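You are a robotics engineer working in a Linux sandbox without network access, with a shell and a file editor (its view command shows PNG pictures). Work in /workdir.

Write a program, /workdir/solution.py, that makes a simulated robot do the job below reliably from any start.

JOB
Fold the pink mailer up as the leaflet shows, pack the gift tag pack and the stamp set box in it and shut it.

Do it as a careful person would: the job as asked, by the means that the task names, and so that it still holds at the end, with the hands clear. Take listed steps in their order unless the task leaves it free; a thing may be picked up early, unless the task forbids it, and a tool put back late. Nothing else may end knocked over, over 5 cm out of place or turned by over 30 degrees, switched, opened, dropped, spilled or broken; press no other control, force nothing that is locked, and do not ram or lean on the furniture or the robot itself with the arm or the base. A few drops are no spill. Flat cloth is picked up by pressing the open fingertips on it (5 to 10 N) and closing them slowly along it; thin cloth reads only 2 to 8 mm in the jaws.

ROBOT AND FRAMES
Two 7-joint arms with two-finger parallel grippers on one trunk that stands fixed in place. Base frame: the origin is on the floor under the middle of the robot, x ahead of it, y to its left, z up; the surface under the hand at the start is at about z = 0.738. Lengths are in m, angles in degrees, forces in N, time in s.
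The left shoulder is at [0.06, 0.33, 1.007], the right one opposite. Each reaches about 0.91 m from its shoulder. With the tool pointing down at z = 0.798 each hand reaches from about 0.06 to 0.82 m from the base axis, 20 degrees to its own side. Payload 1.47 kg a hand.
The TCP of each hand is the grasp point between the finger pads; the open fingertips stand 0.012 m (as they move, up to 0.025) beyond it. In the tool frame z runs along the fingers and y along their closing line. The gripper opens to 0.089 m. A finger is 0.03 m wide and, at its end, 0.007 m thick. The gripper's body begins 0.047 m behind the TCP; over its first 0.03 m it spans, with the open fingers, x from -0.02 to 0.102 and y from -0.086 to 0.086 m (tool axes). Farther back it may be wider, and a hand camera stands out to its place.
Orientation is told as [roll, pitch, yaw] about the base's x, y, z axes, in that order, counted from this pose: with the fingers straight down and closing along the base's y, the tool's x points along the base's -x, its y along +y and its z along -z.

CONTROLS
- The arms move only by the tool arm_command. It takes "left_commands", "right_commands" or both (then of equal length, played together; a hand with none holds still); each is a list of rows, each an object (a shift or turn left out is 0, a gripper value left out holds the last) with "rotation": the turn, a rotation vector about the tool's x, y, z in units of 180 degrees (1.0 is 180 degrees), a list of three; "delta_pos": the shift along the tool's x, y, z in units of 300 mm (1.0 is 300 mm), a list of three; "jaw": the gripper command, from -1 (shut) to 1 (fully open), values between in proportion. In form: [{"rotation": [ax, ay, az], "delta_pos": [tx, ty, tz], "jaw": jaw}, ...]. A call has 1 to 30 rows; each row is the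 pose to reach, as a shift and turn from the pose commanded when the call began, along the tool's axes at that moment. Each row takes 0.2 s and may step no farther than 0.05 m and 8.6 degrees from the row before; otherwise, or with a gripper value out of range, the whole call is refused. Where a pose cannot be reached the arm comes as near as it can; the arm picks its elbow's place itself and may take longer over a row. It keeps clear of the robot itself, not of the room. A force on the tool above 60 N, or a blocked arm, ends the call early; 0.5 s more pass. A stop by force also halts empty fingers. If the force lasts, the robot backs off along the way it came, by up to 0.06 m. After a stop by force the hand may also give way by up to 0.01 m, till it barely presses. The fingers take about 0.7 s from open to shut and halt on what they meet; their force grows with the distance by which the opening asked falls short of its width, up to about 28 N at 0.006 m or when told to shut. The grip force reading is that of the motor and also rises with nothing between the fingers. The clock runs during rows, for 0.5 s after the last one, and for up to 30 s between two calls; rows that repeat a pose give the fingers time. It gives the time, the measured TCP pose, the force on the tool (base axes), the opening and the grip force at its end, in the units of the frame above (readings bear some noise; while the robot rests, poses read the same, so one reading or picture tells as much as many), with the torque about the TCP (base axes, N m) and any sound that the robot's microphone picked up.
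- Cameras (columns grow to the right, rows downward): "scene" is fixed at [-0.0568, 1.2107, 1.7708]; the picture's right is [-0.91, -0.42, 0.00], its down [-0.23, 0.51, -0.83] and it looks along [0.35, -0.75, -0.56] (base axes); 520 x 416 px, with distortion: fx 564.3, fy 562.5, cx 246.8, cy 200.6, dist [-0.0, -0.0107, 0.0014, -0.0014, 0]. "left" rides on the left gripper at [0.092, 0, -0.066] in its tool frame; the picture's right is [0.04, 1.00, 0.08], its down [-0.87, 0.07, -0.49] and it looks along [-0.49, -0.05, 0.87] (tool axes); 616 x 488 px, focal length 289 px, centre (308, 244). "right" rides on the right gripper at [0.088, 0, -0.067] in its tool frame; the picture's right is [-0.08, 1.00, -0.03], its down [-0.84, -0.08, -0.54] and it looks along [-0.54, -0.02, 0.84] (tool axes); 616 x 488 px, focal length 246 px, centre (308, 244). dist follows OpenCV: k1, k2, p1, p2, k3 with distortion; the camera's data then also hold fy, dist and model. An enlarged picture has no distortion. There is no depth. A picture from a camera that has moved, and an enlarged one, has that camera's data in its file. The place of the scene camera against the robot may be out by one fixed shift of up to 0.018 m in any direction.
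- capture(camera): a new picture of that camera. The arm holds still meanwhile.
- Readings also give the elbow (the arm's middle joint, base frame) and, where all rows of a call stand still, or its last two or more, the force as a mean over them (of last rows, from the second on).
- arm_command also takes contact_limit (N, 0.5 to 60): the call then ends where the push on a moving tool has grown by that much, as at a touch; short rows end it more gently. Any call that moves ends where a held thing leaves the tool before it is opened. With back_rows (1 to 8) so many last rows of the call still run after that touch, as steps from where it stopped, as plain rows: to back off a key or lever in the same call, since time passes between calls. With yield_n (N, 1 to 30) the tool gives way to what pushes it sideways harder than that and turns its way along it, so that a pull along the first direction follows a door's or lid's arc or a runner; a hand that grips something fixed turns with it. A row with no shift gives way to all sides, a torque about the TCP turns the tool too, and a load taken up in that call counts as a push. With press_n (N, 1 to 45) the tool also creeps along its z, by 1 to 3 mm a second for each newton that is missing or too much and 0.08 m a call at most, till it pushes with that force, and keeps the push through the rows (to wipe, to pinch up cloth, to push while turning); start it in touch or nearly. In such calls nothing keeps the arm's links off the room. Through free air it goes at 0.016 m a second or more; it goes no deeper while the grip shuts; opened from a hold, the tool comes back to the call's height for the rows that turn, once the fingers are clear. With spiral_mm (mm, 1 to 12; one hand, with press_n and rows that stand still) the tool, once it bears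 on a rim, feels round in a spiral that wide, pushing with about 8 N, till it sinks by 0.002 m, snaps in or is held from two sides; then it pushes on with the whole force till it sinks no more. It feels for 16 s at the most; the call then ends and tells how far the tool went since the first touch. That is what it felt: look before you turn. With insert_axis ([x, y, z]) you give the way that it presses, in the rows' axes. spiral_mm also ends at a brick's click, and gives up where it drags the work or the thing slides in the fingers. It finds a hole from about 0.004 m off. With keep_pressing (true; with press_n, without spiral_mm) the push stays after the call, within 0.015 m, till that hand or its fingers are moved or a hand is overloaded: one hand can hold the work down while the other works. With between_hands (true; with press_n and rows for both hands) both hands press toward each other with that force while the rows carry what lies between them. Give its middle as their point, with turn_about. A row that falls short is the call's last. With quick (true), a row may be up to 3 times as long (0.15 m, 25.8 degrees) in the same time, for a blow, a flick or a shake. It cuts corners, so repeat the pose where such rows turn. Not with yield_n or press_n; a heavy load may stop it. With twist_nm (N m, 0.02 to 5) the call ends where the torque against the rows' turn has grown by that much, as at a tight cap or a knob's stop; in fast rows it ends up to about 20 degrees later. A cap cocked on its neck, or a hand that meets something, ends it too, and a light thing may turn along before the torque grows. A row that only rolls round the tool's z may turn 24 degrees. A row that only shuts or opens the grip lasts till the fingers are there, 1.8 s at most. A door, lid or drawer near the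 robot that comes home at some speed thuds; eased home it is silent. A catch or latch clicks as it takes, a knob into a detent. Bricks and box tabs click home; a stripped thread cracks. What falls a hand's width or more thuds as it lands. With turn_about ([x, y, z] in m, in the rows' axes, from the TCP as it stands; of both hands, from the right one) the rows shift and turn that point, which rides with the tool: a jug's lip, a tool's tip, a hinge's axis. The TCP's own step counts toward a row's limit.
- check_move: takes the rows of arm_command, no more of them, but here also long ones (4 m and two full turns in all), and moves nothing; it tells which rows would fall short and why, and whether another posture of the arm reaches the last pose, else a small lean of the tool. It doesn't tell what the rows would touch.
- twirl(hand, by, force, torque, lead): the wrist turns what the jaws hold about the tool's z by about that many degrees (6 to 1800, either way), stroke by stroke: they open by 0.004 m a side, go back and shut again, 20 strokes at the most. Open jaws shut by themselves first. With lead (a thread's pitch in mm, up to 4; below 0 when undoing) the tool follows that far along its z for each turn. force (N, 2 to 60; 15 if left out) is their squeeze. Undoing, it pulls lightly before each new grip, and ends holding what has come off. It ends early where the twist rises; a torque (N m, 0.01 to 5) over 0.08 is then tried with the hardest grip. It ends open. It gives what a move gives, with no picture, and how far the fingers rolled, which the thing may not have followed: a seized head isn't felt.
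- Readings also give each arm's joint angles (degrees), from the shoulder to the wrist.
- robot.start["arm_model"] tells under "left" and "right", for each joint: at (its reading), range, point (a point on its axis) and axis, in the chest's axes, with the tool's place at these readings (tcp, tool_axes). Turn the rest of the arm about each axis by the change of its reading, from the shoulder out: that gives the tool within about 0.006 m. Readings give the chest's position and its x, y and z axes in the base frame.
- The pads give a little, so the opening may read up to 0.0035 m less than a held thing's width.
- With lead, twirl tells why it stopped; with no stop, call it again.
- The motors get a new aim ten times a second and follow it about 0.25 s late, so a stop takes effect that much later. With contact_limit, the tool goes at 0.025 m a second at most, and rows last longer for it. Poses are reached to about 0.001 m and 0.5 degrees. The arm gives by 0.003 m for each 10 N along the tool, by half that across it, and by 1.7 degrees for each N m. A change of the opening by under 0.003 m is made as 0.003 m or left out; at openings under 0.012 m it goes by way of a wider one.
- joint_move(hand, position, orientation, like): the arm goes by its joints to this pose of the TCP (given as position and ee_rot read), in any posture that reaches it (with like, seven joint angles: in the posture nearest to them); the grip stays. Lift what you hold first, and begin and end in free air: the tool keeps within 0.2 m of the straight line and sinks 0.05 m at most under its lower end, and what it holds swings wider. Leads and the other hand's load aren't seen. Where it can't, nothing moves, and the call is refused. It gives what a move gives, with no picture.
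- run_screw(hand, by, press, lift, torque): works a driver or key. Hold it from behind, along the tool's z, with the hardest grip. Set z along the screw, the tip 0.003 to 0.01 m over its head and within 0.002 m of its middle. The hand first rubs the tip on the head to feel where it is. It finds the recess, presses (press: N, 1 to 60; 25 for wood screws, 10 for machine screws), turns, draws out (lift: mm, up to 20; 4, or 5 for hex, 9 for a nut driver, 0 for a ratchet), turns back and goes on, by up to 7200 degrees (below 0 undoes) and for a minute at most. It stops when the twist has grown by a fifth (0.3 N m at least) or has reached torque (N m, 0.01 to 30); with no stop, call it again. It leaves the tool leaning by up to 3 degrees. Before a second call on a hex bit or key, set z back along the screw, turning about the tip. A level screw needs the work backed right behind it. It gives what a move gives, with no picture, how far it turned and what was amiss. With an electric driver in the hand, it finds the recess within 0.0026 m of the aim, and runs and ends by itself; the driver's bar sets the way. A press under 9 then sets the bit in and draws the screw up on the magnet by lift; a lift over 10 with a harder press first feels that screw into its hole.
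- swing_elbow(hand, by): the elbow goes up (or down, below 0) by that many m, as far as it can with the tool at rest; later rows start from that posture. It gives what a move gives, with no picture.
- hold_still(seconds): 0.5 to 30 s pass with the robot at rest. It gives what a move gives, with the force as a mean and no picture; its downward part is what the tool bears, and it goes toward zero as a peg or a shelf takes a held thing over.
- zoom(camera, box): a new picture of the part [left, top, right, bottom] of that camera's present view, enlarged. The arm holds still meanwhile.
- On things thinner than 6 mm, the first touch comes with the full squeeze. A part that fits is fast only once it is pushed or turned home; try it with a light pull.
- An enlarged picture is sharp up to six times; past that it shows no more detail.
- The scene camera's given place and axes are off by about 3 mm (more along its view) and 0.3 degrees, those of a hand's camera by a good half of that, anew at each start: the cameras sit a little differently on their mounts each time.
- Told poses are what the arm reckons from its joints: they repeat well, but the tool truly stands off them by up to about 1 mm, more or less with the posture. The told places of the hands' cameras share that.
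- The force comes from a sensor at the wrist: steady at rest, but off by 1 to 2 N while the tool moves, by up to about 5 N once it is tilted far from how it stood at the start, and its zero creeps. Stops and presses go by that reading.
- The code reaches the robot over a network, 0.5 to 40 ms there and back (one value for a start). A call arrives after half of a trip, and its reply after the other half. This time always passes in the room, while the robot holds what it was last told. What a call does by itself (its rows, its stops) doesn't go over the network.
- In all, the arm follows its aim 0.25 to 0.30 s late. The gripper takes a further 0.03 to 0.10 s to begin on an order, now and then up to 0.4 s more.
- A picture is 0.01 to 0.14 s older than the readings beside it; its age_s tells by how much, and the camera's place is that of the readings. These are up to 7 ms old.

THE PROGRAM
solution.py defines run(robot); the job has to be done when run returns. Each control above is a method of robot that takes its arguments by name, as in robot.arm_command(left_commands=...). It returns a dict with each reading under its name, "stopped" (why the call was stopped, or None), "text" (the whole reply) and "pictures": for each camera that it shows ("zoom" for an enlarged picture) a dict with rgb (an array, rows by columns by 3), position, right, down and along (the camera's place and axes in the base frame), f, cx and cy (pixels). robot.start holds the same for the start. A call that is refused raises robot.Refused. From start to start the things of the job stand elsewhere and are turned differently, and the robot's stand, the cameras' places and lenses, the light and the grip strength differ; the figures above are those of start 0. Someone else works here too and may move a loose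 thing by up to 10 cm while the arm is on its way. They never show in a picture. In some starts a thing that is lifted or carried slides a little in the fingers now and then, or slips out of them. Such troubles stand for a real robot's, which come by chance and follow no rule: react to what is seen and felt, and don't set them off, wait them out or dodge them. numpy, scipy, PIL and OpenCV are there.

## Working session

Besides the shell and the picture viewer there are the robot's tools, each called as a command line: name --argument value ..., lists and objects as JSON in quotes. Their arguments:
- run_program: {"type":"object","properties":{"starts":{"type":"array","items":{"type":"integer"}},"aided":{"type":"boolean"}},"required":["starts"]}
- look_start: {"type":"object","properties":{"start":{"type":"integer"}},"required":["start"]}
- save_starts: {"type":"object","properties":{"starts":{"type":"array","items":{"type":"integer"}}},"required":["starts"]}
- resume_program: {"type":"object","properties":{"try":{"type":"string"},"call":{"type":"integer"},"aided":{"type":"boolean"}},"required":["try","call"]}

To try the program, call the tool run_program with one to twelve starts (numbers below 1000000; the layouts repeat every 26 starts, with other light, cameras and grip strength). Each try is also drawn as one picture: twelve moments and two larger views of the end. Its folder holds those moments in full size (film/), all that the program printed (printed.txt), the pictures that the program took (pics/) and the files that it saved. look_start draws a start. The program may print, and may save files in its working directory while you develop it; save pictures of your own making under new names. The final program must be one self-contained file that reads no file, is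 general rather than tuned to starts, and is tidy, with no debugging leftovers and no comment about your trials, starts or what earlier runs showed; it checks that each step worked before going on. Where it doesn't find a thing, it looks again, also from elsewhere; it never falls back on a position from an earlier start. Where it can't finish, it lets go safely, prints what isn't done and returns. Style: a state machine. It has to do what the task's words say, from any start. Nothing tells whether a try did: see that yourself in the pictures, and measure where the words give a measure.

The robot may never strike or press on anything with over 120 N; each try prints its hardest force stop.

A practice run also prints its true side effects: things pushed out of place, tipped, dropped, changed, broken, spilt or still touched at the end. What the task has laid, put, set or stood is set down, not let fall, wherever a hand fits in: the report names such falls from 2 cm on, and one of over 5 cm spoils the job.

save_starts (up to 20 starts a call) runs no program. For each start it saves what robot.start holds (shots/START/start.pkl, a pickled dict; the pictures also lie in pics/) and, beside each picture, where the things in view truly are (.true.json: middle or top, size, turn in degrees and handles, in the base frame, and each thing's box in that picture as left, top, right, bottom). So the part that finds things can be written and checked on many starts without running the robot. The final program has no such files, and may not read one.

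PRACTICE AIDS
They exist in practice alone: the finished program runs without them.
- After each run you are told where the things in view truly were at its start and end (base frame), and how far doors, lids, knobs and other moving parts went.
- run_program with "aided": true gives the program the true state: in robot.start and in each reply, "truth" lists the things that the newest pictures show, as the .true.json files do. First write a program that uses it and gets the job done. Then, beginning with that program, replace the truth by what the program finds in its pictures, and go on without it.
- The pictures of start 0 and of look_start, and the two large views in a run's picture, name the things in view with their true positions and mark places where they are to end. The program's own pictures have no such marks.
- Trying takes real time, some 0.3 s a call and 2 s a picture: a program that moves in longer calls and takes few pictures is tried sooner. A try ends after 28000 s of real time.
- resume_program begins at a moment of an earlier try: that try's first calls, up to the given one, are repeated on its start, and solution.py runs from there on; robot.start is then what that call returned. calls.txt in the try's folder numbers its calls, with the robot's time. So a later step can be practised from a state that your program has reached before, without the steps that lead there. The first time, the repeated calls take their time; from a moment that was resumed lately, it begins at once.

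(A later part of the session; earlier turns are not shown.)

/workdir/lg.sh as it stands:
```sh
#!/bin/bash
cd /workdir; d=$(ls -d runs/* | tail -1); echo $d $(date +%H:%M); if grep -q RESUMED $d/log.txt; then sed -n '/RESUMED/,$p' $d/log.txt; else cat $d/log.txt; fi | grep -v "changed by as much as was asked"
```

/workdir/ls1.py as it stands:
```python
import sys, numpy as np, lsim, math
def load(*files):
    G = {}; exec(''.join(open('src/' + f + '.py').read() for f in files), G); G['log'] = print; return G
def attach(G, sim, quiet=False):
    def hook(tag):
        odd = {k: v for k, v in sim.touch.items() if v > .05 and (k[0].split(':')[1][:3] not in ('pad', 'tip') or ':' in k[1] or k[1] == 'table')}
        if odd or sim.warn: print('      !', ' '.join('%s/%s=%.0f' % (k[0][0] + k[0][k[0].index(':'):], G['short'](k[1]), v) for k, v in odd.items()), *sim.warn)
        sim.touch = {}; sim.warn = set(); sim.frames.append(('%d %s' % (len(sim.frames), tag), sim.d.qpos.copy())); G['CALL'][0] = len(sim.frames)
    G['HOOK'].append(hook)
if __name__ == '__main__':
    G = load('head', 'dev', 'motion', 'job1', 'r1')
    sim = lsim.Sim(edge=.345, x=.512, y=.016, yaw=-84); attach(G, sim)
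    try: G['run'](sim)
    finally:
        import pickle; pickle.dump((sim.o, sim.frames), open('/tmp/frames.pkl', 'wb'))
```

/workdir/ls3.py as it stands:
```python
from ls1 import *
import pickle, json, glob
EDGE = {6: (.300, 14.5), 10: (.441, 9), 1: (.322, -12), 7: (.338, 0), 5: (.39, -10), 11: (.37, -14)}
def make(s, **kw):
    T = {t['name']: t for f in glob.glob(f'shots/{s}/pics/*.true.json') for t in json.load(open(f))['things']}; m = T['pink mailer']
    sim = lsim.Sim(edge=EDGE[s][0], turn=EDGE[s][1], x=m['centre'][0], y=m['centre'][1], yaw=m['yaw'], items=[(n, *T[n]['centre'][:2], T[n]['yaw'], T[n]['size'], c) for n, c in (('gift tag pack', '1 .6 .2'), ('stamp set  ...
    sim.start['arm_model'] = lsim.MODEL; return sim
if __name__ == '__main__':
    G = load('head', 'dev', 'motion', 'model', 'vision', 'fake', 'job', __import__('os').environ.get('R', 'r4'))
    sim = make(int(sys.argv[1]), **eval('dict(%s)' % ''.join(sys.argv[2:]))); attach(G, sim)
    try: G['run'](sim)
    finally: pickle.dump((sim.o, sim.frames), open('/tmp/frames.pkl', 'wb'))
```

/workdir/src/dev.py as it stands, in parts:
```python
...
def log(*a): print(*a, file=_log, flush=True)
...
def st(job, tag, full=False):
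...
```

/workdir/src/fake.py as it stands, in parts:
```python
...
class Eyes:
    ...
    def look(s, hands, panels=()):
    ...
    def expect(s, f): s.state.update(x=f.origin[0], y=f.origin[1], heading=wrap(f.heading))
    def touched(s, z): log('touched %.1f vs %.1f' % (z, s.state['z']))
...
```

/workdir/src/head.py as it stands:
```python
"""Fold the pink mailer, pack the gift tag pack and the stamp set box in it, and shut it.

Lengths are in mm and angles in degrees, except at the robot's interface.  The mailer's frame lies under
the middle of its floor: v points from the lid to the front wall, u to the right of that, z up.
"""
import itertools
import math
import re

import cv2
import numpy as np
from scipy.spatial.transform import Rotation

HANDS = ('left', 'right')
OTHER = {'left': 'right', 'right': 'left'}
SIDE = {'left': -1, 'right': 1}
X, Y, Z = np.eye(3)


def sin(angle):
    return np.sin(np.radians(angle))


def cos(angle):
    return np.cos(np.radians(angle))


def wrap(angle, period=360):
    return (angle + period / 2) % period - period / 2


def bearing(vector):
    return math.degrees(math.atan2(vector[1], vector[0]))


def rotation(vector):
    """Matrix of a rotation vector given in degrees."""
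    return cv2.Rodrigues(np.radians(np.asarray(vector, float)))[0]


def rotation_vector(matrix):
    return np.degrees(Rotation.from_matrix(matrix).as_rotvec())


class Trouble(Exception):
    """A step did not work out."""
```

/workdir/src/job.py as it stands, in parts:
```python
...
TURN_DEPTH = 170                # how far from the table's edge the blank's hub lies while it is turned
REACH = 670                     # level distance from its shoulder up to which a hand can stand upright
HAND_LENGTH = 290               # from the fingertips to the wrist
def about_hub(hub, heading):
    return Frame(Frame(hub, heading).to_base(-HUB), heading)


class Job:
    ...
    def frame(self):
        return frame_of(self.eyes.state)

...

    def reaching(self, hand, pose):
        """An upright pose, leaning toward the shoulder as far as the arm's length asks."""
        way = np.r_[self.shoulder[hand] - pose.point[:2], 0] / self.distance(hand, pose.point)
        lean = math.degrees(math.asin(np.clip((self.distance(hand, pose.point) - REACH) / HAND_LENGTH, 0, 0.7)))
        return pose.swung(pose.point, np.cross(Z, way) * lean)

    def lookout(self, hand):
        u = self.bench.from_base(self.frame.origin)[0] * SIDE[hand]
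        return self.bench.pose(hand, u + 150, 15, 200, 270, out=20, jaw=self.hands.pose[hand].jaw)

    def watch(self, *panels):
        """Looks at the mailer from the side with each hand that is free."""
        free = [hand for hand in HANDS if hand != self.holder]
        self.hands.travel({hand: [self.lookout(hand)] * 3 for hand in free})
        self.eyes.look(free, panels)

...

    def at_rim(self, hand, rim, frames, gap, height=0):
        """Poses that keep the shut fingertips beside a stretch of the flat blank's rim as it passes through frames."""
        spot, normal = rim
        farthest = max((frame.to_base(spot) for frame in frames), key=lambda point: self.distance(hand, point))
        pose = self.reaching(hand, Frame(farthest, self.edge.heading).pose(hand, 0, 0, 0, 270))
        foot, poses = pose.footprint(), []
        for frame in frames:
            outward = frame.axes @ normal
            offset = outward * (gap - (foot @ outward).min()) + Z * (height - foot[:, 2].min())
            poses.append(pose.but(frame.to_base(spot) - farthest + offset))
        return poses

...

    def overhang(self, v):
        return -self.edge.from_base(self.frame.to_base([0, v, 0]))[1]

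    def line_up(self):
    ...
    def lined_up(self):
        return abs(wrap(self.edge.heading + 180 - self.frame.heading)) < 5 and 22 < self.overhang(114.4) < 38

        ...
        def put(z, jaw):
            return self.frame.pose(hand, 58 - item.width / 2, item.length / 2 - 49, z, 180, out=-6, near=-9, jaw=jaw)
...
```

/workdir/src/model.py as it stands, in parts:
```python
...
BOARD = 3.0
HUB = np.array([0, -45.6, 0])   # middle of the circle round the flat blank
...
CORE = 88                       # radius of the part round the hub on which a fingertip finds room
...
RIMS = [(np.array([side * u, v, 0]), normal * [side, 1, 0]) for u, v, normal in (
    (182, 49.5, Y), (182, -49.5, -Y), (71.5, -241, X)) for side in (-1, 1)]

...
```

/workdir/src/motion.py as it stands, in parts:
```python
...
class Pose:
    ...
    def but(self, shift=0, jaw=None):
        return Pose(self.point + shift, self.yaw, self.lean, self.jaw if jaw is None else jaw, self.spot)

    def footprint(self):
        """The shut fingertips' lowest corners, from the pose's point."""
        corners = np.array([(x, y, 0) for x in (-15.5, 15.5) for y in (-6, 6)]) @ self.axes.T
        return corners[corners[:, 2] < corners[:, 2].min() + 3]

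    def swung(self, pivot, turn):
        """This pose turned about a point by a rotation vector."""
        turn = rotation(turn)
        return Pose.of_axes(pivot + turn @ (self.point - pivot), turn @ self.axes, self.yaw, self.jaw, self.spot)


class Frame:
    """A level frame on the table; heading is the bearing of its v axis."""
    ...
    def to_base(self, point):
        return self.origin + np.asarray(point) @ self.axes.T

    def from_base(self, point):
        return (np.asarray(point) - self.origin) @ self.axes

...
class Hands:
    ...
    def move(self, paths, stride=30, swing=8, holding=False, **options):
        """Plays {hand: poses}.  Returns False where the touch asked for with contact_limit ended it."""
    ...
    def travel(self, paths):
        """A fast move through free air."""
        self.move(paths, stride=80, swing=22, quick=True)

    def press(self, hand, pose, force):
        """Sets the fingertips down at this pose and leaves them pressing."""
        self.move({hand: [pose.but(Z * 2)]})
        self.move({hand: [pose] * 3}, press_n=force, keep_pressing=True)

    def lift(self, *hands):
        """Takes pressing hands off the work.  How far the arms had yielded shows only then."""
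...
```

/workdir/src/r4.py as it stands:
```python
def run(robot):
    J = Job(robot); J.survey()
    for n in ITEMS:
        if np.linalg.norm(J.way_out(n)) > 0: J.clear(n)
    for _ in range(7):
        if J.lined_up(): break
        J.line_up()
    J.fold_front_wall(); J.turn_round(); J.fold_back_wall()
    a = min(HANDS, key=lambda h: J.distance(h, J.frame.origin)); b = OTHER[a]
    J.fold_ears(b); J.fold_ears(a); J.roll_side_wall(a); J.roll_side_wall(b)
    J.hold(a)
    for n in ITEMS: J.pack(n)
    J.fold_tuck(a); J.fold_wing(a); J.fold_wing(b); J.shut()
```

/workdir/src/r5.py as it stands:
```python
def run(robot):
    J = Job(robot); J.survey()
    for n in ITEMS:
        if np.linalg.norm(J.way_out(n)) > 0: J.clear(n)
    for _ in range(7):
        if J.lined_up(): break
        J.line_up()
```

```bash
cd /workdir && sed -n 60,175p lsim.py | cut -c1-240
```

```text
            if o.get('hull'):
                pts = [(x * a, k * (y - 10.5), z + 21.5) for x in (-1, 1) for a, y, z in ((15.5, 6, 24), (15.5, 1, 24), (15.5, 1, -16), (6, 13, 15), (7, 30, -33), (7, 24, -42))]
                s += f'<geom name="{h}:rib{n}" type="mesh" mesh="{mesh(h + n, pts)}" {B}/>'
            else:
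                s += f'<geom name="{h}:rib{n}" type="box" pos="{f3((0, -k * 1, 18))}" size="{f3((8, 3.5, 18.5))}" {B}/><geom name="{h}:heel{n}" {link((0, 0), (k * 15, -15), 7, 6)} {B}/>'
            s += '</body></body>'
            s += f'<body pos="0 {k * .035} -.0909" gravcomp="1">{I}<joint name="{h}{n}3" {J}/><geom name="{h}:arm{n}" {link((0, 0), (k * 11, 49), 6, 5.5)} {B}/><geom name="{h}:elb{n}" {link((k * 11, 49), (-k * 9.5, 54.2), 6, 5.5)} {B}/></bo
        return s + '</body>'
    S = 'solref=".004 1" solimp=".99 .999 .001"'
    eq = ''.join(f'<joint joint1="{h}{j}" joint2="{h}a1" polycoef="0 {k} 0 0 0" {S}/>' for h in ('left', 'right') for j, k in (('a2', -1), ('a3', 1), ('b1', 1), ('b2', -1), ('b3', 1)))
    act = ''.join(f'<position name="{h}" joint="{h}a1" kp="55" kv=".3" forcerange="-3 3"/>' for h in ('left', 'right'))
    a = math.radians(o['turn']); r = o['edge'] + 0.4
    items = ''.join(f'<body name="{n}" pos="{x} {y} {TZ + sz[2] / 2}" euler="0 0 {yaw}"><freejoint/><geom name="{n}" type="box" size="{f3(sz, .5)}" mass=".03" rgba="{col} 1"/></body>' for n, x, y, yaw, sz, col in o['items'])
    W = f'<geom name="table" type="box" pos="{r * math.cos(a)} {r * math.sin(a)} {TZ - .015}" euler="0 0 {o["turn"]}" size=".4 .7 .015" rgba=".85 .82 .7 1"/>' + body('floor') + hand('left', 2) + hand('right', 4) + items
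    return mujoco.MjModel.from_xml_string(f'''<mujoco><option gravity="0 0 -18" timestep=".002" integrator="implicitfast" cone="elliptic" impratio="5"><flag multiccd="enable"/></option>
      <default><geom {S} friction="{o["mut"]}" contype="1" conaffinity="7"/></default><asset>{''.join(meshes)}</asset><worldbody>{W}</worldbody><equality>{eq}</equality><actuator>{act}</actuator></mujoco>''')

MODEL = pickle.load(open('/workdir/shots/0/start.pkl', 'rb'))['arm_model']
def _rv(a, t):
    K = np.array([[0, -a[2], a[1]], [a[2], 0, -a[0]], [-a[1], a[0], 0]]); return np.eye(3) + math.sin(t) * K + (1 - math.cos(t)) * K @ K
class Arm:
    def __init__(s, h):
        m = MODEL[h]; s.q0 = np.radians(m['at']); s.q = s.q0.copy(); s.pt = np.array(m['point']) + [0, 0, 1.007]
        s.ax = np.array(m['axis']); s.ax /= np.linalg.norm(s.ax, axis=1)[:, None]
        s.tcp = np.array(m['tcp']) + [0, 0, 1.007]; s.lim = np.radians(np.array(m['range']) + [5, -5])
    def fk(s, q):
        R, t = np.eye(3), np.zeros(3); P, A = [], []
        for i in range(7):
            P.append(R @ s.pt[i] + t); A.append(R @ s.ax[i]); Q = _rv(s.ax[i], q[i] - s.q0[i]); t = t + R @ (s.pt[i] - Q @ s.pt[i]); R = R @ Q
        return R @ s.tcp + t, R @ DOWN, np.array(P), np.array(A)
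    def ik(s, p, R, n=8):
        q = s.q
        for it in range(n):
            p1, R1, P, A = s.fk(q); e = np.r_[p - p1, 0.3 * Rot.from_matrix(R @ R1.T).as_rotvec()]
            if it > 2 and np.linalg.norm(e) < 2e-4: break
            J = np.vstack([np.cross(A, p1 - P).T, 0.3 * A.T]); Ji = J.T @ np.linalg.inv(J @ J.T + 1e-5 * np.eye(6))
            g = np.zeros(7); g[:3] = np.cross(A[:3], P[3] - P[:3])[:, 2] * 0.25
            g += 0.5 * (np.maximum(0, s.lim[:, 0] + .15 - q) - np.maximum(0, q - s.lim[:, 1] + .15))
            q = np.clip(q + np.clip(Ji @ e + (g - Ji @ (J @ g)) * (it < 5), -.3, .3), s.lim[:, 0], s.lim[:, 1])
        s.q = q; s.P = P; return np.linalg.norm(e)

def jaw_angle(w): return math.asin((w * 500 - 9.5) / 55.03) + math.asin(9.5 / 55.03)
class Refused(Exception): pass
class Sim:
    Refused = Refused
    def __init__(s, **kw):
        s.o = o = dict(dict(edge=0.33, turn=0, x=0.42, y=0, yaw=-90, mut=.28, muf=.45, mup=1.0, k0=.53, k1=.64, M=1.0, items=[], ik=True), **kw)
        s.m = m = build(o); s.d = d = mujoco.MjData(m)
        s.names = [n for n in PAN if n != 'floor']
        s.jid = np.array([m.joint(n).id for n in s.names]); s.qa = m.jnt_qposadr[s.jid]; s.L = np.array([PAN[n][4] for n in s.names]) / 170
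        s.amax = np.full(len(s.names), 4.); s.k = np.full(len(s.names), o['k0']); s.locked = {}
        s.H = ('left', 'right'); s.cmd = {}; s.aim = {}; s.jaw = {}; s.jawnow = {}; s.keep = {}; s.F = {}; s.arm = {h: Arm(h) for h in s.H}
        for h, y in zip(s.H, (.2, -.2)):
            s.cmd[h] = (np.array([.45, y, 1.02]), DOWN.copy()); s.aim[h] = [s.cmd[h][0].copy(), np.array([0, 0, 1., 0])]; s.jaw[h] = s.jawnow[h] = .0888; s.F[h] = np.zeros(3)
            s.set_hand(h, *s.cmd[h], .0888)
            a = m.joint(h).dofadr[0]; m.dof_damping[a:a + 3] = 150; m.dof_damping[a + 3:a + 6] = 1.6
        s.bid = {h: m.body(h).id for h in s.H}; s.touch = {}; s.warn = set(); s.frames = []; s.sounds = []; s.film = None; s.jr = {h: [] for h in s.H}
        mujoco.mj_forward(m, d); s.start = s.reply()
    def set_hand(s, h, p, R, w):
        s.d.joint(h).qpos[:] = np.r_[p, Rot.from_matrix(R).as_quat(scalar_first=True)]
        for j, k in (('a1', 1), ('a2', -1), ('a3', 1), ('b1', 1), ('b2', -1), ('b3', 1)): s.d.joint(h + j).qpos[0] = k * jaw_angle(w)
    def angles(s): return dict(zip(s.names, np.degrees(s.d.qpos[s.qa])))
    def tick(s):
        m, d = s.m, s.d; dt = .02
        a = np.degrees(d.qpos[s.qa]); new = np.maximum(s.amax, a)
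        s.k = s.o['k0'] + (s.k - s.o['k0']) * np.maximum(s.amax - 9, .01) / np.maximum(new - 9, .01); s.amax = new
        rest = s.k * np.maximum(s.amax - 9, 0); load = np.clip((a - rest) / (s.amax - rest), 0, 1)
        s.k = np.minimum(s.o['k1'], s.k + dt * (s.o['k1'] - s.o['k0']) / 8 * (load > .8))
        m.jnt_stiffness[s.jid] = s.o['M'] * s.L * np.interp(s.amax, [4, 10, 22, 45, 130], [.075, .135, .17, .19, .2]) / np.radians(s.amax - rest); m.qpos_spring[s.qa] = np.radians(rest)
        for n, sg in (('left', -1), ('right', 1)):
            b = d.body(n + ' inner wall'); f = d.body('floor'); tip = f.xmat.reshape(3, 3).T @ (b.xpos + b.xmat.reshape(3, 3)[:, 0] * sg * .059 - f.xpos)
            if n not in s.locked and tip[2] < .006 and .0795 < sg * tip[0] < .086: s.locked[n] = 1; s.sounds.append('a click')
            if n in s.locked:
                for k in (' outer wall', ' wall top', ' inner wall'): j = m.joint(n + k); j.stiffness = 2; m.qpos_spring[j.qposadr[0]] = math.pi / 2 + .04
        tgt = {}
        for i, h in enumerate(s.H):
            if h in s.keep:
                ax, N = s.keep[h]; s.cmd[h] = (s.cmd[h][0] + ax * np.clip((N + s.F[h] @ ax) * .001, -.02, .02) * dt, s.cmd[h][1])
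            q = np.empty(4); mujoco.mju_mat2Quat(q, s.cmd[h][1].ravel()); A = s.aim[h]; q *= np.sign(q @ A[1])
            A[0] += (s.cmd[h][0] - A[0]) * .2; A[1] += (q - A[1]) * .2; A[1] /= np.linalg.norm(A[1])
            s.jawnow[h] += np.clip(s.jaw[h] - s.jawnow[h], -.127 * dt, .127 * dt); d.ctrl[i] = jaw_angle(s.jawnow[h] if s.jawnow[h] > 1e-4 else -.004)
        e = np.empty(3)
        for _ in range(5):
            for h in s.H:
                b = s.bid[h]; A = s.aim[h]; d.xfrc_applied[b, :3] = 3000 * (A[0] - d.xpos[b]); mujoco.mju_subQuat(e, A[1], d.xquat[b]); d.xfrc_applied[b, 3:] = 34 * d.xmat[b].reshape(3, 3) @ e
            mujoco.mj_step(m, d, 2)
        F = {h: np.zeros(3) for h in s.H}; f6 = np.empty(6); now = {}
        gs = d.contact.geom
        for i in np.nonzero((m.geom_contype[gs] > 1).any(1))[0]:
            mujoco.mj_contactForce(m, d, i, f6); f = d.contact.frame[i].reshape(3, 3).T @ f6[:3]
            ns = [m.geom(g).name for g in gs[i]]
            for n, sg in zip(ns, (-1, 1)):
                if ':' in n: F[n.split(':')[0]] += sg * f
            key = tuple(sorted(ns, key=lambda n: ':' not in n)); now[key] = now.get(key, 0) + f6[0]
        for k, v in now.items(): s.touch[k] = max(s.touch.get(k, 0), v)
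        for h in s.H: s.F[h] += (F[h] - s.F[h]) * .4
        if s.film and round(d.time / dt) % round(s.film / dt) == 0: s.frames.append(('%.1f' % d.time, d.qpos.copy()))
    def pose(s, h): b = s.d.body(h); return b.xpos.copy(), b.xmat.reshape(3, 3).copy()
    def reply(s, stopped=None):
        d = s.d; r = {'stopped': stopped, 'time_s': round(d.time, 2), 'text': ''.join('\nheard: ' + x for x in s.sounds), 'pictures': {}}; s.sounds = []
        for h in s.H:
            p, R = s.pose(h); r[h + '_position'] = p.tolist(); r[h + '_ee_rot'] = Rot.from_matrix(R @ DOWN).as_euler('xyz', degrees=True).tolist()
            r[h + '_wrist_force'] = s.F[h].tolist(); r[h + '_moment'] = [0, 0, 0]; r[h + '_finger_force'] = abs(d.actuator_force[s.H.index(h)]) * 9; r[h + '_joint angles'] = np.degrees(s.arm[h].q).tolist()
            r[h + '_grip_width'] = max(0, (55.03 * math.sin(d.joint(h + 'a1').qpos[0] - math.asin(9.5 / 55.03)) + 9.5) / 500)
        def thing(n, b): R = b.xmat.reshape(3, 3); return dict(name=n, centre=np.round(b.xpos, 4).tolist(), yaw=round(math.degrees(math.atan2(R[1, 0], R[0, 0])), 1), tilt=round(math.degrees(math.acos(min(1, R[2, 2])))))
        r['truth'] = [thing('pink mailer', d.body('floor'))] + [dict(name='pink mailer ' + n, now=a) for n, a in s.angles().items()] + [dict(thing(it[0], d.body(it[0])), size=it[4]) for it in s.o['items']]
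        return r
    def wait(s, t):
        for _ in range(round(t / .02)): s.tick()
    def hold_still(s, seconds): s.wait(seconds); return s.reply()
    def capture(s, camera): return s.reply()
    def arm_command(s, left_commands=None, right_commands=None, contact_limit=None, press_n=None, keep_pressing=False, quick=False, insert_axis=None):
        rows = {h: r for h, r in zip(s.H, (left_commands, right_commands)) if r}; n = len(next(iter(rows.values()))); assert 1 <= n <= 30
        R0 = {h: s.cmd[h][1] for h in rows}; F0 = {h: s.F[h].copy() for h in rows}; prev = {h: (np.zeros(3), Rot.identity()) for h in rows}; stopped = None
        for h in rows:
            s.keep.pop(h, None)
```

```bash
cd /workdir && ./mk.sh "src/head.py src/dev.py src/motion.py src/model.py src/vision.py src/fake.py src/job.py src/r5.py"
```

```text
(no output)
```

run_program --starts '[10]' --aided true

```text
start 10: the program ran to its end; ended at 175 s after 108 calls; force stops 0; side effects: none; picture: runs/036_start10/film.png
truly, at the start (base frame, m): pink mailer middle [0.684, 0.129, 0.742], turned 67.0 degrees; gift tag pack middle [0.649, -0.167, 0.748], turned 44.0 degrees; pink mailer inside top [0.68, 0.13, 0.743], turned 67.0 degrees; stamp set box middle [0.543, 0.376, 0.749], turned -17.0 degrees; pink mailer tuck flap middle [0.457, 0.224, 0.742], turned to -0.0 degrees (shut 90.0, open 0.0); glue bottle middle [0.584, -0.387, 0.828], turned -172.0 degrees; pink mailer lid middle [0.53, 0.193, 0.742], turned to -0.0 degrees (shut 90.0, open 0.0); pink mailer right lid wing middle [0.568, 0.285, 0.742], turned to 0.0 degrees (shut 90.0, open 0.0); pink mailer left lid wing middle [0.491, 0.102, 0.742], turned to 0.0 degrees (shut 90.0, open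 0.0); pink mailer back wall middle [0.606, 0.161, 0.742], turned to -0.0 degrees (shut 90.0, open 0.0); pink mailer right back ear middle [0.65, 0.261, 0.742], turned to 0.0 degrees (shut 90.0, open 0.0)
truly, at the end (base frame, m): pink mailer middle [0.602, 0.089, 0.742], turned -5.0 degrees; gift tag pack middle [0.649, -0.167, 0.748], turned 44.0 degrees; pink mailer inside top [0.602, 0.093, 0.743], turned -5.0 degrees; stamp set box middle [0.537, 0.425, 0.749], turned -17.0 degrees; pink mailer left lid wing middle [0.518, 0.265, 0.742], turned to 0.0 degrees (shut 90.0, open 0.0); pink mailer front wall middle [0.594, 0.005, 0.742], turned to 0.0 degrees (shut 90.0, open 0.0); pink mailer lid middle [0.617, 0.255, 0.742], turned to -0.0 degrees (shut 90.0, open 0.0); pink mailer left front ear middle [0.486, 0.016, 0.742], turned to 0.0 degrees (shut 90.0, open 0.0); pink mailer tuck flap middle [0.624, 0.334, 0.742], turned to 0.0 degrees (shut 90.0, open 0.0); pink mailer left back ear middle [0.501, 0.181, 0.742], turned to 0.0 degrees (shut 90.0, open 0.0); pink mailer right front ear middle [0.702, -0.004, 0.742], turned to 0.0 degrees (shut 90.0, open 0.0); pink mailer back wall middle [0.609, 0.173, 0.742], turned to 0.0 degrees (shut 90.0, open 0.0); pink mailer left outer wall middle [0.483, 0.1, 0.742], turned to 0.0 degrees (shut 90.0, open 0.0); pink mailer right outer wall middle [0.72, 0.078, 0.742], turned to 0.0 degrees (shut 90.0, open 0.0); pink mailer left wall top middle [0.449, 0.103, 0.742], turned to -0.0 degrees (shut 90.0, open 0.0); pink mailer right lid wing middle [0.716, 0.246, 0.742], turned to -0.0 degrees (shut 90.0, open 0.0)
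truly, parts that move: pink mailer tuck flap turns from 90 (shut) to 0 (open) degrees: -0 at the start, -0 to 0.1 on the way, 0 at the end; pink mailer lid turns from 90 (shut) to 0 (open) degrees: -0 at the start, -0.2 to -0 on the way, -0 at the end; pink mailer right lid wing turns from 90 (shut) to 0 (open) degrees: 0 at the start, -0.1 to 0 on the way, -0 at the end; pink mailer left lid wing turns from 90 (shut) to 0 (open) degrees: 0 at the start, 0 to 0 on the way, 0 at the end; pink mailer back wall turns from 90 (shut) to 0 (open) degrees: -0 at the start, -0 to 0.1 on the way, 0 at the end; pink mailer right back ear turns from 90 (shut) to 0 (open) degrees: 0 at the start, 0 to 0 on the way, 0 at the end; pink mailer left back ear turns from 90 (shut) to 0 (open) degrees: 0 at the start, 0 to 0 on the way, 0 at the end; pink mailer left inner wall turns from 90 (shut) to 0 (open) degrees: 0 at the start, 0 to 0 on the way, 0 at the end
```

```bash
cd /workdir && ./lg.sh | cut -c1-200
```

```text
runs/036_start10 07:09
edge [428.7 113.  740.3] 9.0
#9 12s gripped 11 L:F(0 -1 4)e(1 0 1) L:w43.7 M(684 129 742) -23 t0
#12 16s cleared M(684 129 742) -23 t0
touched 741.0 vs 740.3
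#24 33s slid -42 {'right': array([182. ,  49.5])} L:F(-1 -1 3)e(-1 0 0) R:F(1 2 3)e(0 0 0) M(617 110 742) -62 t0
   off [ -5.5 -11.5   0. ] 3 hub [-11.8 169.8   0. ]
touched 739.6 vs 740.3
#38 58s slid -109 {'left': array([  71.5, -241. ])} L:F(-0 -1 3)e(0 0 0) R:F(-0 1 3)e(0 1 0) M(615 104 742) -67 t0
   off [-38.1 -58.2   0. ] 104 hub [ -6.2 171.6   0. ]
touched 739.6 vs 740.3
#52 83s slid -104 {'left': array([  71.5, -241. ])} R:F(-0 1 4)e(0 1 0) M(613 99 742) -78 t0
   off [-42.7 -55.5   0. ] 93 hub [ -2.8 177.5   0. ]
touched 739.4 vs 740.3
#65 108s slid -93 {'left': array([  71.5, -241. ])} L:F(1 -1 3)e(0 0 0) R:F(-0 1 5)e(1 1 0) M(608 95 742) -88 t0
   off [-45.9 -49.9   0. ] 83 hub [  0.6 179.8   0. ]
touched 739.4 vs 740.3
#78 129s slid -83 {'left': array([  71.5, -241. ])} L:F(2 -1 4)e(0 0 0) R:F(-1 -0 4)e(-0 1 0) M(606 92 742) -91 t0
   off [-48.5 -47.4   0. ] 80 hub [  3.6 179.8   0. ]
touched 739.3 vs 740.3
#91 150s slid -80 {'left': array([  71.5, -241. ])} L:F(-1 2 4)e(0 0 0) R:F(0 -0 4)e(0 -1 0) M(604 90 742) -93 t0
   off [-50.2 -45.2   0. ] 78 hub [  5.6 179.    0. ]
touched 739.3 vs 740.3
#104 171s slid -78 {'left': array([  71.5, -241. ])} L:F(-1 1 4)e(0 0 0) R:F(1 -1 4)e(0 -1 0) M(602 89 742) -95 t0
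   off [-50.8 -43.    0. ] 76 hub [  6.6 178.5   0. ]
real time 227
```

```bash
cd /workdir && python3 - <<'E'
s = open('src/job.py').read()
a, b = s.index("    def at_rim("), s.index("    def overhang(")
s = s[:a] + '''    def at_rim(self, hand, rim, frames):
        """Poses that keep the shut fingertips at a stretch of the flat blank's rim as it passes through frames.

        The hand leans toward its shoulder where the arm's length asks for it, but never back: it would ride up.
        """
        places = [Frame(frame.to_base(rim[0]), frame.heading + bearing(rim[1]) - 90) for frame in frames]
        halves, poses = round((150 + SIDE[hand] * places[len(places) // 2].heading) / 180), []
        for place in places:
            distance = self.distance(hand, place.origin)
            lean = math.degrees(max(distance - REACH, 0) / HAND_LENGTH)
            out, back, _ = place.from_base([*self.shoulder[hand], 0]) * lean / distance
            poses.append(place.pose(hand, 0, 0, 0, 180 * halves, out=out * SIDE[hand], near=max(-back, 3),
                                    spot=(15.5 * (-1) ** halves, 0, 0)))
        return poses

    def slide(self, frames, rims, pins):
        """Pushes the flat blank through these frames by its rim, {hand: stretch}, pinned by {hand: pose}."""
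        paths = {hand: self.at_rim(hand, rim, frames) for hand, rim in rims.items()}
        beside = {hand: paths[hand][0].but(self.frame.axes @ rims[hand][1] * 8 + Z * 7) for hand in rims}
        self.hands.travel({hand: [pose.but(Z * 100)] * 3 for hand, pose in {**beside, **pins}.items()})
        self.eyes.look(HANDS)
        for hand, pose in pins.items():
            self.hands.press(hand, pose, 4)
        self.hands.move({hand: [pose] for hand, pose in beside.items()})
        self.hands.move({hand: [pose] * 7 for hand, pose in beside.items()}, press_n=4)
        height = {hand: self.hands.pose[hand].point[2] - 0.8 for hand in rims}
        self.eyes.touched(min(height.values()))
        self.hands.move({hand: [pose.but(Z * (height[hand] - pose.point[2])) for pose in path + path[-1:]]
                         for hand, path in paths.items()}, stride=8, press_n=4); st(self, 'slid %.0f %s' % (frames[-1].heading - frames[0].heading, {h: n[0][:2] for h, n in rims.items()}))
        self.hands.lift(*HANDS)
        self.eyes.expect(frames[-1])
        self.watch(); log('   off', frames[-1].from_base(self.frame.origin), round(wrap(self.frame.heading - frames[-1].heading)), 'hub', self.edge.from_base(self.frame.to_base(HUB)))

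    def swivel(self, turn):
        """Turns the flat blank about a pinned point, as far as one stroke goes, and so draws it to TURN_DEPTH."""
        hub = self.frame.to_base(HUB)
        shift = (self.edge.to_base([0, TURN_DEPTH, 0]) - hub) * [1, 1, 0]
        most = 50 if np.linalg.norm(shift) > 25 else 110
        for angle in np.arange(min(abs(turn) + 3, most), 10, -8) * np.sign(turn):
            arm = shift / 2 + np.cross(Z, shift) / 2 / math.tan(math.radians(angle / 2))
            pole = hub + arm * min(1, CORE / np.linalg.norm(arm))
            frames = [Frame(pole + rotation(Z * part) @ (self.frame.origin - pole), self.frame.heading + part)
                      for part in np.linspace(0, angle, 12)]
            for (spot, normal), hand in itertools.product(RIMS, HANDS):
                track = np.array([frame.to_base(spot + 14 * normal) for frame in frames])
                lever = np.cross(self.frame.axes @ normal, track[0] - pole)[2] * np.sign(turn)
                if (lever > 120 and ((track - pole) @ self.edge.axes[:, 0] * SIDE[hand]).min() > 40
                        and self.edge.from_base(track)[:, 1].min() > 24
                        and all(self.in_reach(hand, pose) for pose in self.at_rim(hand, (spot, normal), frames))):
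                    pin = Frame(pole, self.edge.heading).pose(OTHER[hand], 0, 0, BOARD, 270, out=20, spot=(15, 0, 0))
                    return self.slide(frames, {hand: (spot, normal)}, {OTHER[hand]: pin})
        raise Trouble('the hands cannot reach round the blank')

''' + s[b:]
a, b = s.index("    def reaching("), s.index("    def lookout(")
s = s[:a] + '''    def in_reach(self, hand, pose):
        return 260 < self.distance(hand, pose.point - pose.axes[:, 2] * HAND_LENGTH) < REACH + 20

''' + s[b:]
open('src/job.py','w').write(s)
m = open('src/model.py').read().replace("(71.5, -241, X))", "(71.5, -236, X), (133.8, 82, X), (127.4, -178, X))"); open('src/model.py','w').write(m)
m = open('src/motion.py').read()
a, b = m.index("    def footprint("), m.index("    def swung(")
open('src/motion.py','w').write(m[:a] + m[b:])
E
cat > /tmp/plan.py <<'E'
import sys; sys.path.insert(0,'/workdir')
from ls1 import *
G = load('head', 'dev', 'motion', 'model', 'vision', 'fake', 'job'); globals().update(G)
import collections
for dist in (295, 370, 455):
  for eh, lat in ((0,0),(16,150),(16,-150),(0,150)):
    res = []
    for h in range(0, 360, 15):
        J = Job.__new__(Job); J.shoulder = {'left': np.array([60,330.]), 'right': np.array([60,-330.])}
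        J.edge = Frame(Frame([0,0,0],eh).to_base([lat,dist,0]), eh)
        class E: pass
        J.eyes = E(); put = lambda f: setattr(J.eyes, 'state', dict(x=f.origin[0], y=f.origin[1], z=0, heading=wrap(f.heading)))
        put(about_hub(J.edge.to_base([1,235,0]), h)); J.slide = lambda fr, a, b: put(Frame(fr[-1].origin + [1,1,0], fr[-1].heading))
        try:
            for n in range(9):
                if J.lined_up(): break
                J.line_up()
        except Trouble: n = 'X'
        res.append(str(n))
    print(dist, eh, lat, ''.join(res))
E
python3 /tmp/plan.py & R=r5 python3 ls3.py 10 mut=.6,muf=.6 2>&1 | cut -c1-170 | grep -v -e '!' -e touched; wait
```

```text
295 0 0 433333332221112223333333
295 16 150 343333333222211222333333
295 16 -150 34X433333222211222333343
295 0 150 433333332221112223333333
370 0 0 433333332221112223333333
370 16 150 343333333222211222333333
370 16 -150 34333333322221122233X443
370 0 150 433333332221112223333333
455 0 0 433333332221112223333333
455 16 150 34333333322221122233X443
455 16 -150 44333333322221122233X443
455 0 150 433343332221112223333333
edge [428.6 113.  744.8] 9
#0 8s gripped 18 L:F(1 0 2)e(0 0 1) L:w43.9 M(684 129 746) -23 t0
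#1 12s cleared M(684 129 746) -23 t0
#2 29s slid -42 {'right': array([182. ,  49.5])} L:F(-1 -1 4)e(-0 -0 0) R:F(1 4 5)e(0 0 0) M(620 126 746) -58 t0
   off [-15.1 -24.2   0. ] 7 hub [-25.5 172.4   0. ]
#3 47s slid -50 {'right': array([-133.8,   82. ])} L:F(-0 -0 4)e(0 0 -0) M(619 126 746) -58 t0
   off [-25.6 -40.1   0. ] 50 hub [-25.4 172.4   0. ]
#4 66s slid -50 {'right': array([-133.8,   82. ])} L:F(-0 -0 4)e(0 0 -0) M(619 126 746) -58 t0
   off [-25.6 -40.    0. ] 50 hub [-25.3 172.4   0. ]
#5 85s slid -50 {'right': array([-133.8,   82. ])} L:F(-0 -0 4)e(0 0 -0) M(619 126 746) -58 t0
   off [-25.8 -39.9   0. ] 50 hub [-25.2 172.5   0. ]
#6 104s slid -50 {'right': array([-133.8,   82. ])} L:F(-0 -0 4)e(0 0 -0) M(619 126 746) -58 t0
   off [-25.8 -39.9   0. ] 50 hub [-25.2 172.5   0. ]
#7 122s slid -50 {'right': array([-133.8,   82. ])} L:F(-0 -0 4)e(0 0 -0) M(619 126 746) -58 t0
   off [-25.8 -39.8   0. ] 50 hub [-25.1 172.5   0. ]
#8 141s slid -50 {'right': array([-133.8,   82. ])} L:F(-0 -0 4)e(0 0 -0) M(619 126 746) -58 t0
   off [-25.8 -39.7   0. ] 50 hub [-25.  172.4   0. ]
```

```bash
cd /workdir && python3 - <<'E'
s = open('src/job.py').read()
s = s.replace("lean = math.degrees(max(distance - REACH, 0) / HAND_LENGTH)", "lean = np.interp(distance, [REACH, REACH + 90], [0, 18])")
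a, b = s.index("    def swivel("), s.index("    def overhang(")
s = s[:a] + '''    def swivel(self, turn):
        """Turns the flat blank about a pinned point, as far as one stroke goes, and so draws it to TURN_DEPTH."""
        hub = self.frame.to_base(HUB)
        shift = (self.edge.to_base([0, TURN_DEPTH, 0]) - hub) * [1, 1, 0]
        most = 50 if abs(shift @ self.edge.axes[:, 1]) > 25 else 110
        for angle, share in itertools.product(np.arange(min(abs(turn) + 3, most), 8, -8) * np.sign(turn), (1, 0.4)):
            arm = shift / 2 + np.cross(Z, shift) / 2 / math.tan(math.radians(angle / 2))
            pole = hub + arm * share * CORE / max(np.linalg.norm(arm), CORE)
            frames = [Frame(pole + rotation(Z * part) @ (self.frame.origin - pole), self.frame.heading + part)
                      for part in np.linspace(0, angle, 12)]
            for (spot, normal), hand in itertools.product(RIMS, HANDS):
                track = np.array([frame.to_base(spot + 5 * normal) for frame in frames])
                lever = np.cross(self.frame.axes @ normal, track[0] - pole)[2] * np.sign(turn)
                if (lever > 120 and ((track - pole) @ self.edge.axes[:, 0] * SIDE[hand]).min() > 10
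                        and self.edge.from_base(track)[:, 1].min() > 15
                        and all(self.in_reach(hand, pose) for pose in self.at_rim(hand, (spot, normal), frames))):
                    pin = Frame(pole, self.edge.heading).pose(OTHER[hand], 0, 0, BOARD, 270, out=25, spot=(15, 0, 0))
                    return self.slide(frames, {hand: (spot, normal)}, {OTHER[hand]: pin})
        raise Trouble('the hands cannot reach round the blank')

''' + s[b:]
open('src/job.py','w').write(s)
E
sed -i 's/range(0, 360, 15)/range(0, 360, 8)/' /tmp/plan.py; python3 /tmp/plan.py & R=r5 python3 ls3.py 10 mut=.6,muf=.6 2>&1 | cut -c1-170 | grep -v -e '!' -e touched; wait
```

```text
295 0 0 433333333333333222222111122222233333333333333
295 16 150 334333333333333332222221111222222333333333333
295 16 -150 444444333333333332222221111222222333333444443
295 0 150 433344443333333222222111122222233333333333433
370 0 0 433344443333333222222111122222233333334444333
370 16 150 334333444333333332222221111222222333333444443
370 16 -150 344344333333333332222221111222222333333444443
370 0 150 443344444333333222222111122222233333333333333
455 0 0 444344444333333222222111122222233333344444344
455 16 150 454333444444333332222221111222222333333444444
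455 16 -150 344333333333333332222221111222222333333444444
455 0 150 443344444333333222222111122222233334444444333
edge [428.6 113.  744.8] 9
#0 8s gripped 18 L:F(1 0 2)e(0 0 1) L:w43.9 M(684 129 746) -23 t0
#1 12s cleared M(684 129 746) -23 t0
#2 29s slid -50 {'right': array([182. ,  49.5])} L:F(-1 -1 4)e(-0 -0 -0) R:F(1 3 4)e(0 0 0) M(626 135 746) -62 t0
   off [  0.4 -36.5   0. ] 11 hub [-34.  183.6   0. ]
#3 51s slid -110 {'left': array([  71.5, -236. ])} L:F(0 -4 5)e(0 0 0) R:F(1 -0 4)e(0 -1 -0) M(578 80 746) -158 t0
   off [-56.2 -18.8   0. ] 14 hub [ 45.7 186.8   0. ]
#4 64s slid -13 {'left': array([175, -50]), 'right': array([-175,  -50])} L:F(0 2 3)e(0 0 0) R:F(1 2 4)e(0 0 0) M(519 79 746) -171 t0
   off [-2.3 -0.4  0. ] 0 hub [ 47.9 129.4   0. ]
```

```bash
cd /workdir && sed -i 's/self.hands.press(hand, pose, 4)/self.hands.press(hand, pose, 7)/' src/job.py && (python3 ls3.py 10 mut=.6,muf=.6 > /tmp/a.txt 2>&1 & python3 ls3.py 1 > /tmp/b.txt 2>&1; wait); grep -v -e touched -e look /tmp/a.txt | cut -c1-150 | sed -n 4,42p; tail -4 /tmp/a.txt | cut -c1-150;  tail -4 /tmp/b.txt | cut -c1-150; ./mk.sh "src/head.py src/dev.py src/motion.py src/model.py src/vision.py src/fake.py src/job.py src/r4.py"
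```

```text
#2 29s slid -50 {'right': array([182. ,  49.5])} L:F(-1 -2 7)e(0 -0 -0) R:F(2 4 5)e(-0 -0 0) M(629 130 746) -63 t0
      ! r:tipa/table=27 r:tipb/table=19
   off [ -0.3 -31.    0. ] 10 hub [-29.1 186.2   0. ]
#3 51s slid -110 {'left': array([  71.5, -236. ])} L:F(1 -4 4)e(0 0 0) R:F(1 0 8)e(0 -1 -0) M(566 94 746) -163 t0
      ! l:tipa/table=34 l:tipb/table=28
   off [-41.7 -10.4   0. ] 10 hub [ 34.1 178.2   0. ]
#4 64s slid -8 {'left': array([175, -50]), 'right': array([-175,  -50])} L:F(0 3 4)e(0 0 0) R:F(0 2 3)e(0 0 0) M(518 92 746) -171 t0
      ! l:tipa/table=12 l:tipb/table=10 r:tipa/table=20 r:tipb/table=22
   off [-1.  -0.4  0. ] 0 hub [ 35.2 129.4   0. ]
#5 71s press R:F(-0 4 24)e(0 0 0) M(517 91 746) -171 t0
      ! r:tipa/table=2 r:tipb/table=1
#6 75s folded L:F(-0 -13 6)e(-0 -4 2) R:F(-0 3 24)e(-0 -0 -0) M(517 92 746) -171 t0 fw=130 lfe=-8 rfe=-8
#7 85s held 140 L:F(-0 -20 26)e(-0 -7 9) R:F(0 4 24)e(0 0 -0) M(518 92 746) -171 t0 fw=135 lfe=-14 rfe=-14
#8 97s gripped L:F(0 -0 2)e(0 -0 1) M(519 92 746) -172 t0 fw=80 lfe=-0 rfe=-0
#9 103s turned M(632 145 746) 9 t0 fw=100
#10 110s press side R:F(7 0 21)e(-0 0 0) M(631 145 746) 9 t0 fw=80
#11 114s upright R:F(1 0 26)e(-3 0 -0) M(633 147 746) 8 t0 bw=69 lid=16 tf=4
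#12 116s folded L:F(-0 -4 9)e(-0 -1 3) R:F(-0 0 27)e(-4 0 -0) M(634 148 746) 8 t0 bw=126 lbe=-5 lid=6 rbe=-5 tf=0
#13 127s held 141 L:F(-1 -17 25)e(-0 -6 8) R:F(1 2 26)e(-4 1 -0) M(638 148 746) 7 t0 bw=133 lbe=-12 rbe=-12
#14 131s released R:F(1 1 27)e(-4 0 -0) M(641 149 746) 6 t0 bw=78 lbe=-0 rbe=-0
      ! l:camera/tf=1
#15 139s gripped L:F(-0 0 2)e(-0 0 1) M(641 149 746) 6 t0
      !  IK left
#16 140s held L:F(-0 2 2)e(-0 1 1) M(538 130 746) 9 t0 fw=88
      !  IK left
Traceback (most recent call last):
  File "/workdir/ls3.py", line 11, in <module>
    try: G['run'](sim)
         ~~~~~~~~^^^^^
  File "<string>", line 904, in run
  File "<string>", line 753, in fold_ears
  File "<string>", line 549, in go
  File "<string>", line 227, in move
Trouble: force limit
  File "<string>", line 753, in fold_ears
  File "<string>", line 549, in go
  File "<string>", line 227, in move
Trouble: force limit
#79 341s down R:F(0 1 10)e(-0 0 3) M(505 -92 746) -12 t0 lid=82 tf=94
#80 343s up R:F(-0 -0 18)e(-0 0 5) R:w38.8 M(517 -95 746) -12 t0 bw=86 lid=60 tf=126
#81 344s pressed R:F(-0 3 17)e(0 0 0) R:w33.7 M(513 -94 754) -12 t8 bw=81 lid=92 tf=107
  #82 look z=745 x=500 y=-91 heading=-12 fw=81 bw=82 lid=53 tf=77 lfe=90 lbe=90 low=90 lwt=90 liw=90 llw=89 rfe=90 rbe=90 row=90 rwt=90 riw=90 rlw=90
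```

```bash
cd /workdir && grep -v -e touched -e look /tmp/b.txt | cut -c1-150 | tail -26; cat show.py | head -40 | cut -c1-200
```

```text
#60 274s tuck gripped R:F(1 -6 11)e(0 0 2) M(509 -11 746) -12 t0 bw=84 lid=7 tf=-2
#61 279s tuck folded M(509 -11 746) -12 t0 tf=113
#62 283s tuck free M(509 -11 746) -12 t0 lid=4 tf=60
#63 286s held M(509 -11 746) -12 t0
#64 292s wing up L:F(-2 0 0)e(-1 0 0) R:F(2 -0 0)e(1 0 0) M(509 -10 746) -12 t0 bw=91 rlw=89
      ! r:riba/llw=3 l:body/tf=1 IK right
#65 293s wing pinched L:F(-4 1 0)e(-1 0 0) R:F(5 -1 1)e(2 -0 0) M(509 -9 746) -12 t0 bw=87 rlw=159
#66 302s left M(509 -10 746) -12 t0 bw=81 fw=86 rlw=90
#67 307s gripped R:F(0 0 2)e(0 0 1) M(509 -10 746) -12 t0
#68 308s held R:F(-1 0 2)e(-0 0 1) M(476 -166 746) -12 t0 fw=88
#69 314s wing up L:F(-2 -0 0)e(-1 0 0) R:F(2 0 1)e(1 0 0) M(475 -168 746) -12 t0 bw=91 llw=89
      ! l:ribb/rlw=3 r:body/tf=0
#70 315s wing pinched L:F(-5 -1 1)e(-2 -0 0) R:F(4 1 1)e(1 0 0) M(475 -169 746) -12 t0 bw=88 llw=159
#71 324s held M(492 -89 746) -12 t0 bw=81 llw=89
#72 327s left M(492 -89 746) -12 t0 fw=86
#73 332s behind M(496 -90 746) -12 t0 bw=83 fw=84
      ! l:body/lid=1
#74 336s caged R:F(0 0 2)e(-0 0 1) M(496 -90 746) -12 t0 bw=90 lid=10 tf=108
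      ! l:body/lid=0
#75 337s half R:F(0 1 5)e(-0 0 2) M(494 -90 746) -12 t0 bw=91 fw=82 lid=40 tf=122
#76 338s over R:F(-0 2 6)e(-0 1 2) M(490 -89 746) -12 t0 lid=55 tf=116
#77 339s entered R:F(-0 3 5)e(-0 1 2) M(490 -89 746) -12 t0 lid=65 tf=111
#78 340s in R:F(-0 -2 5)e(-0 -1 2) M(505 -92 746) -12 t0 lid=67 tf=97
#79 341s down R:F(0 1 10)e(-0 0 3) M(505 -92 746) -12 t0 lid=82 tf=94
#80 343s up R:F(-0 -0 18)e(-0 0 5) R:w38.8 M(517 -95 746) -12 t0 bw=86 lid=60 tf=126
#81 344s pressed R:F(-0 3 17)e(0 0 0) R:w33.7 M(513 -94 754) -12 t8 bw=81 lid=92 tf=107
import sys, pickle, lsim
o, fr = pickle.load(open('/tmp/frames.pkl', 'rb')); a = sys.argv
lsim.sheet(lsim.Sim(**o), [fr[i] for i in eval(a[1])], eval(a[2]), 'pics/m.png', **eval('dict(%s)' % (a[3] if len(a) > 3 else '')))
```

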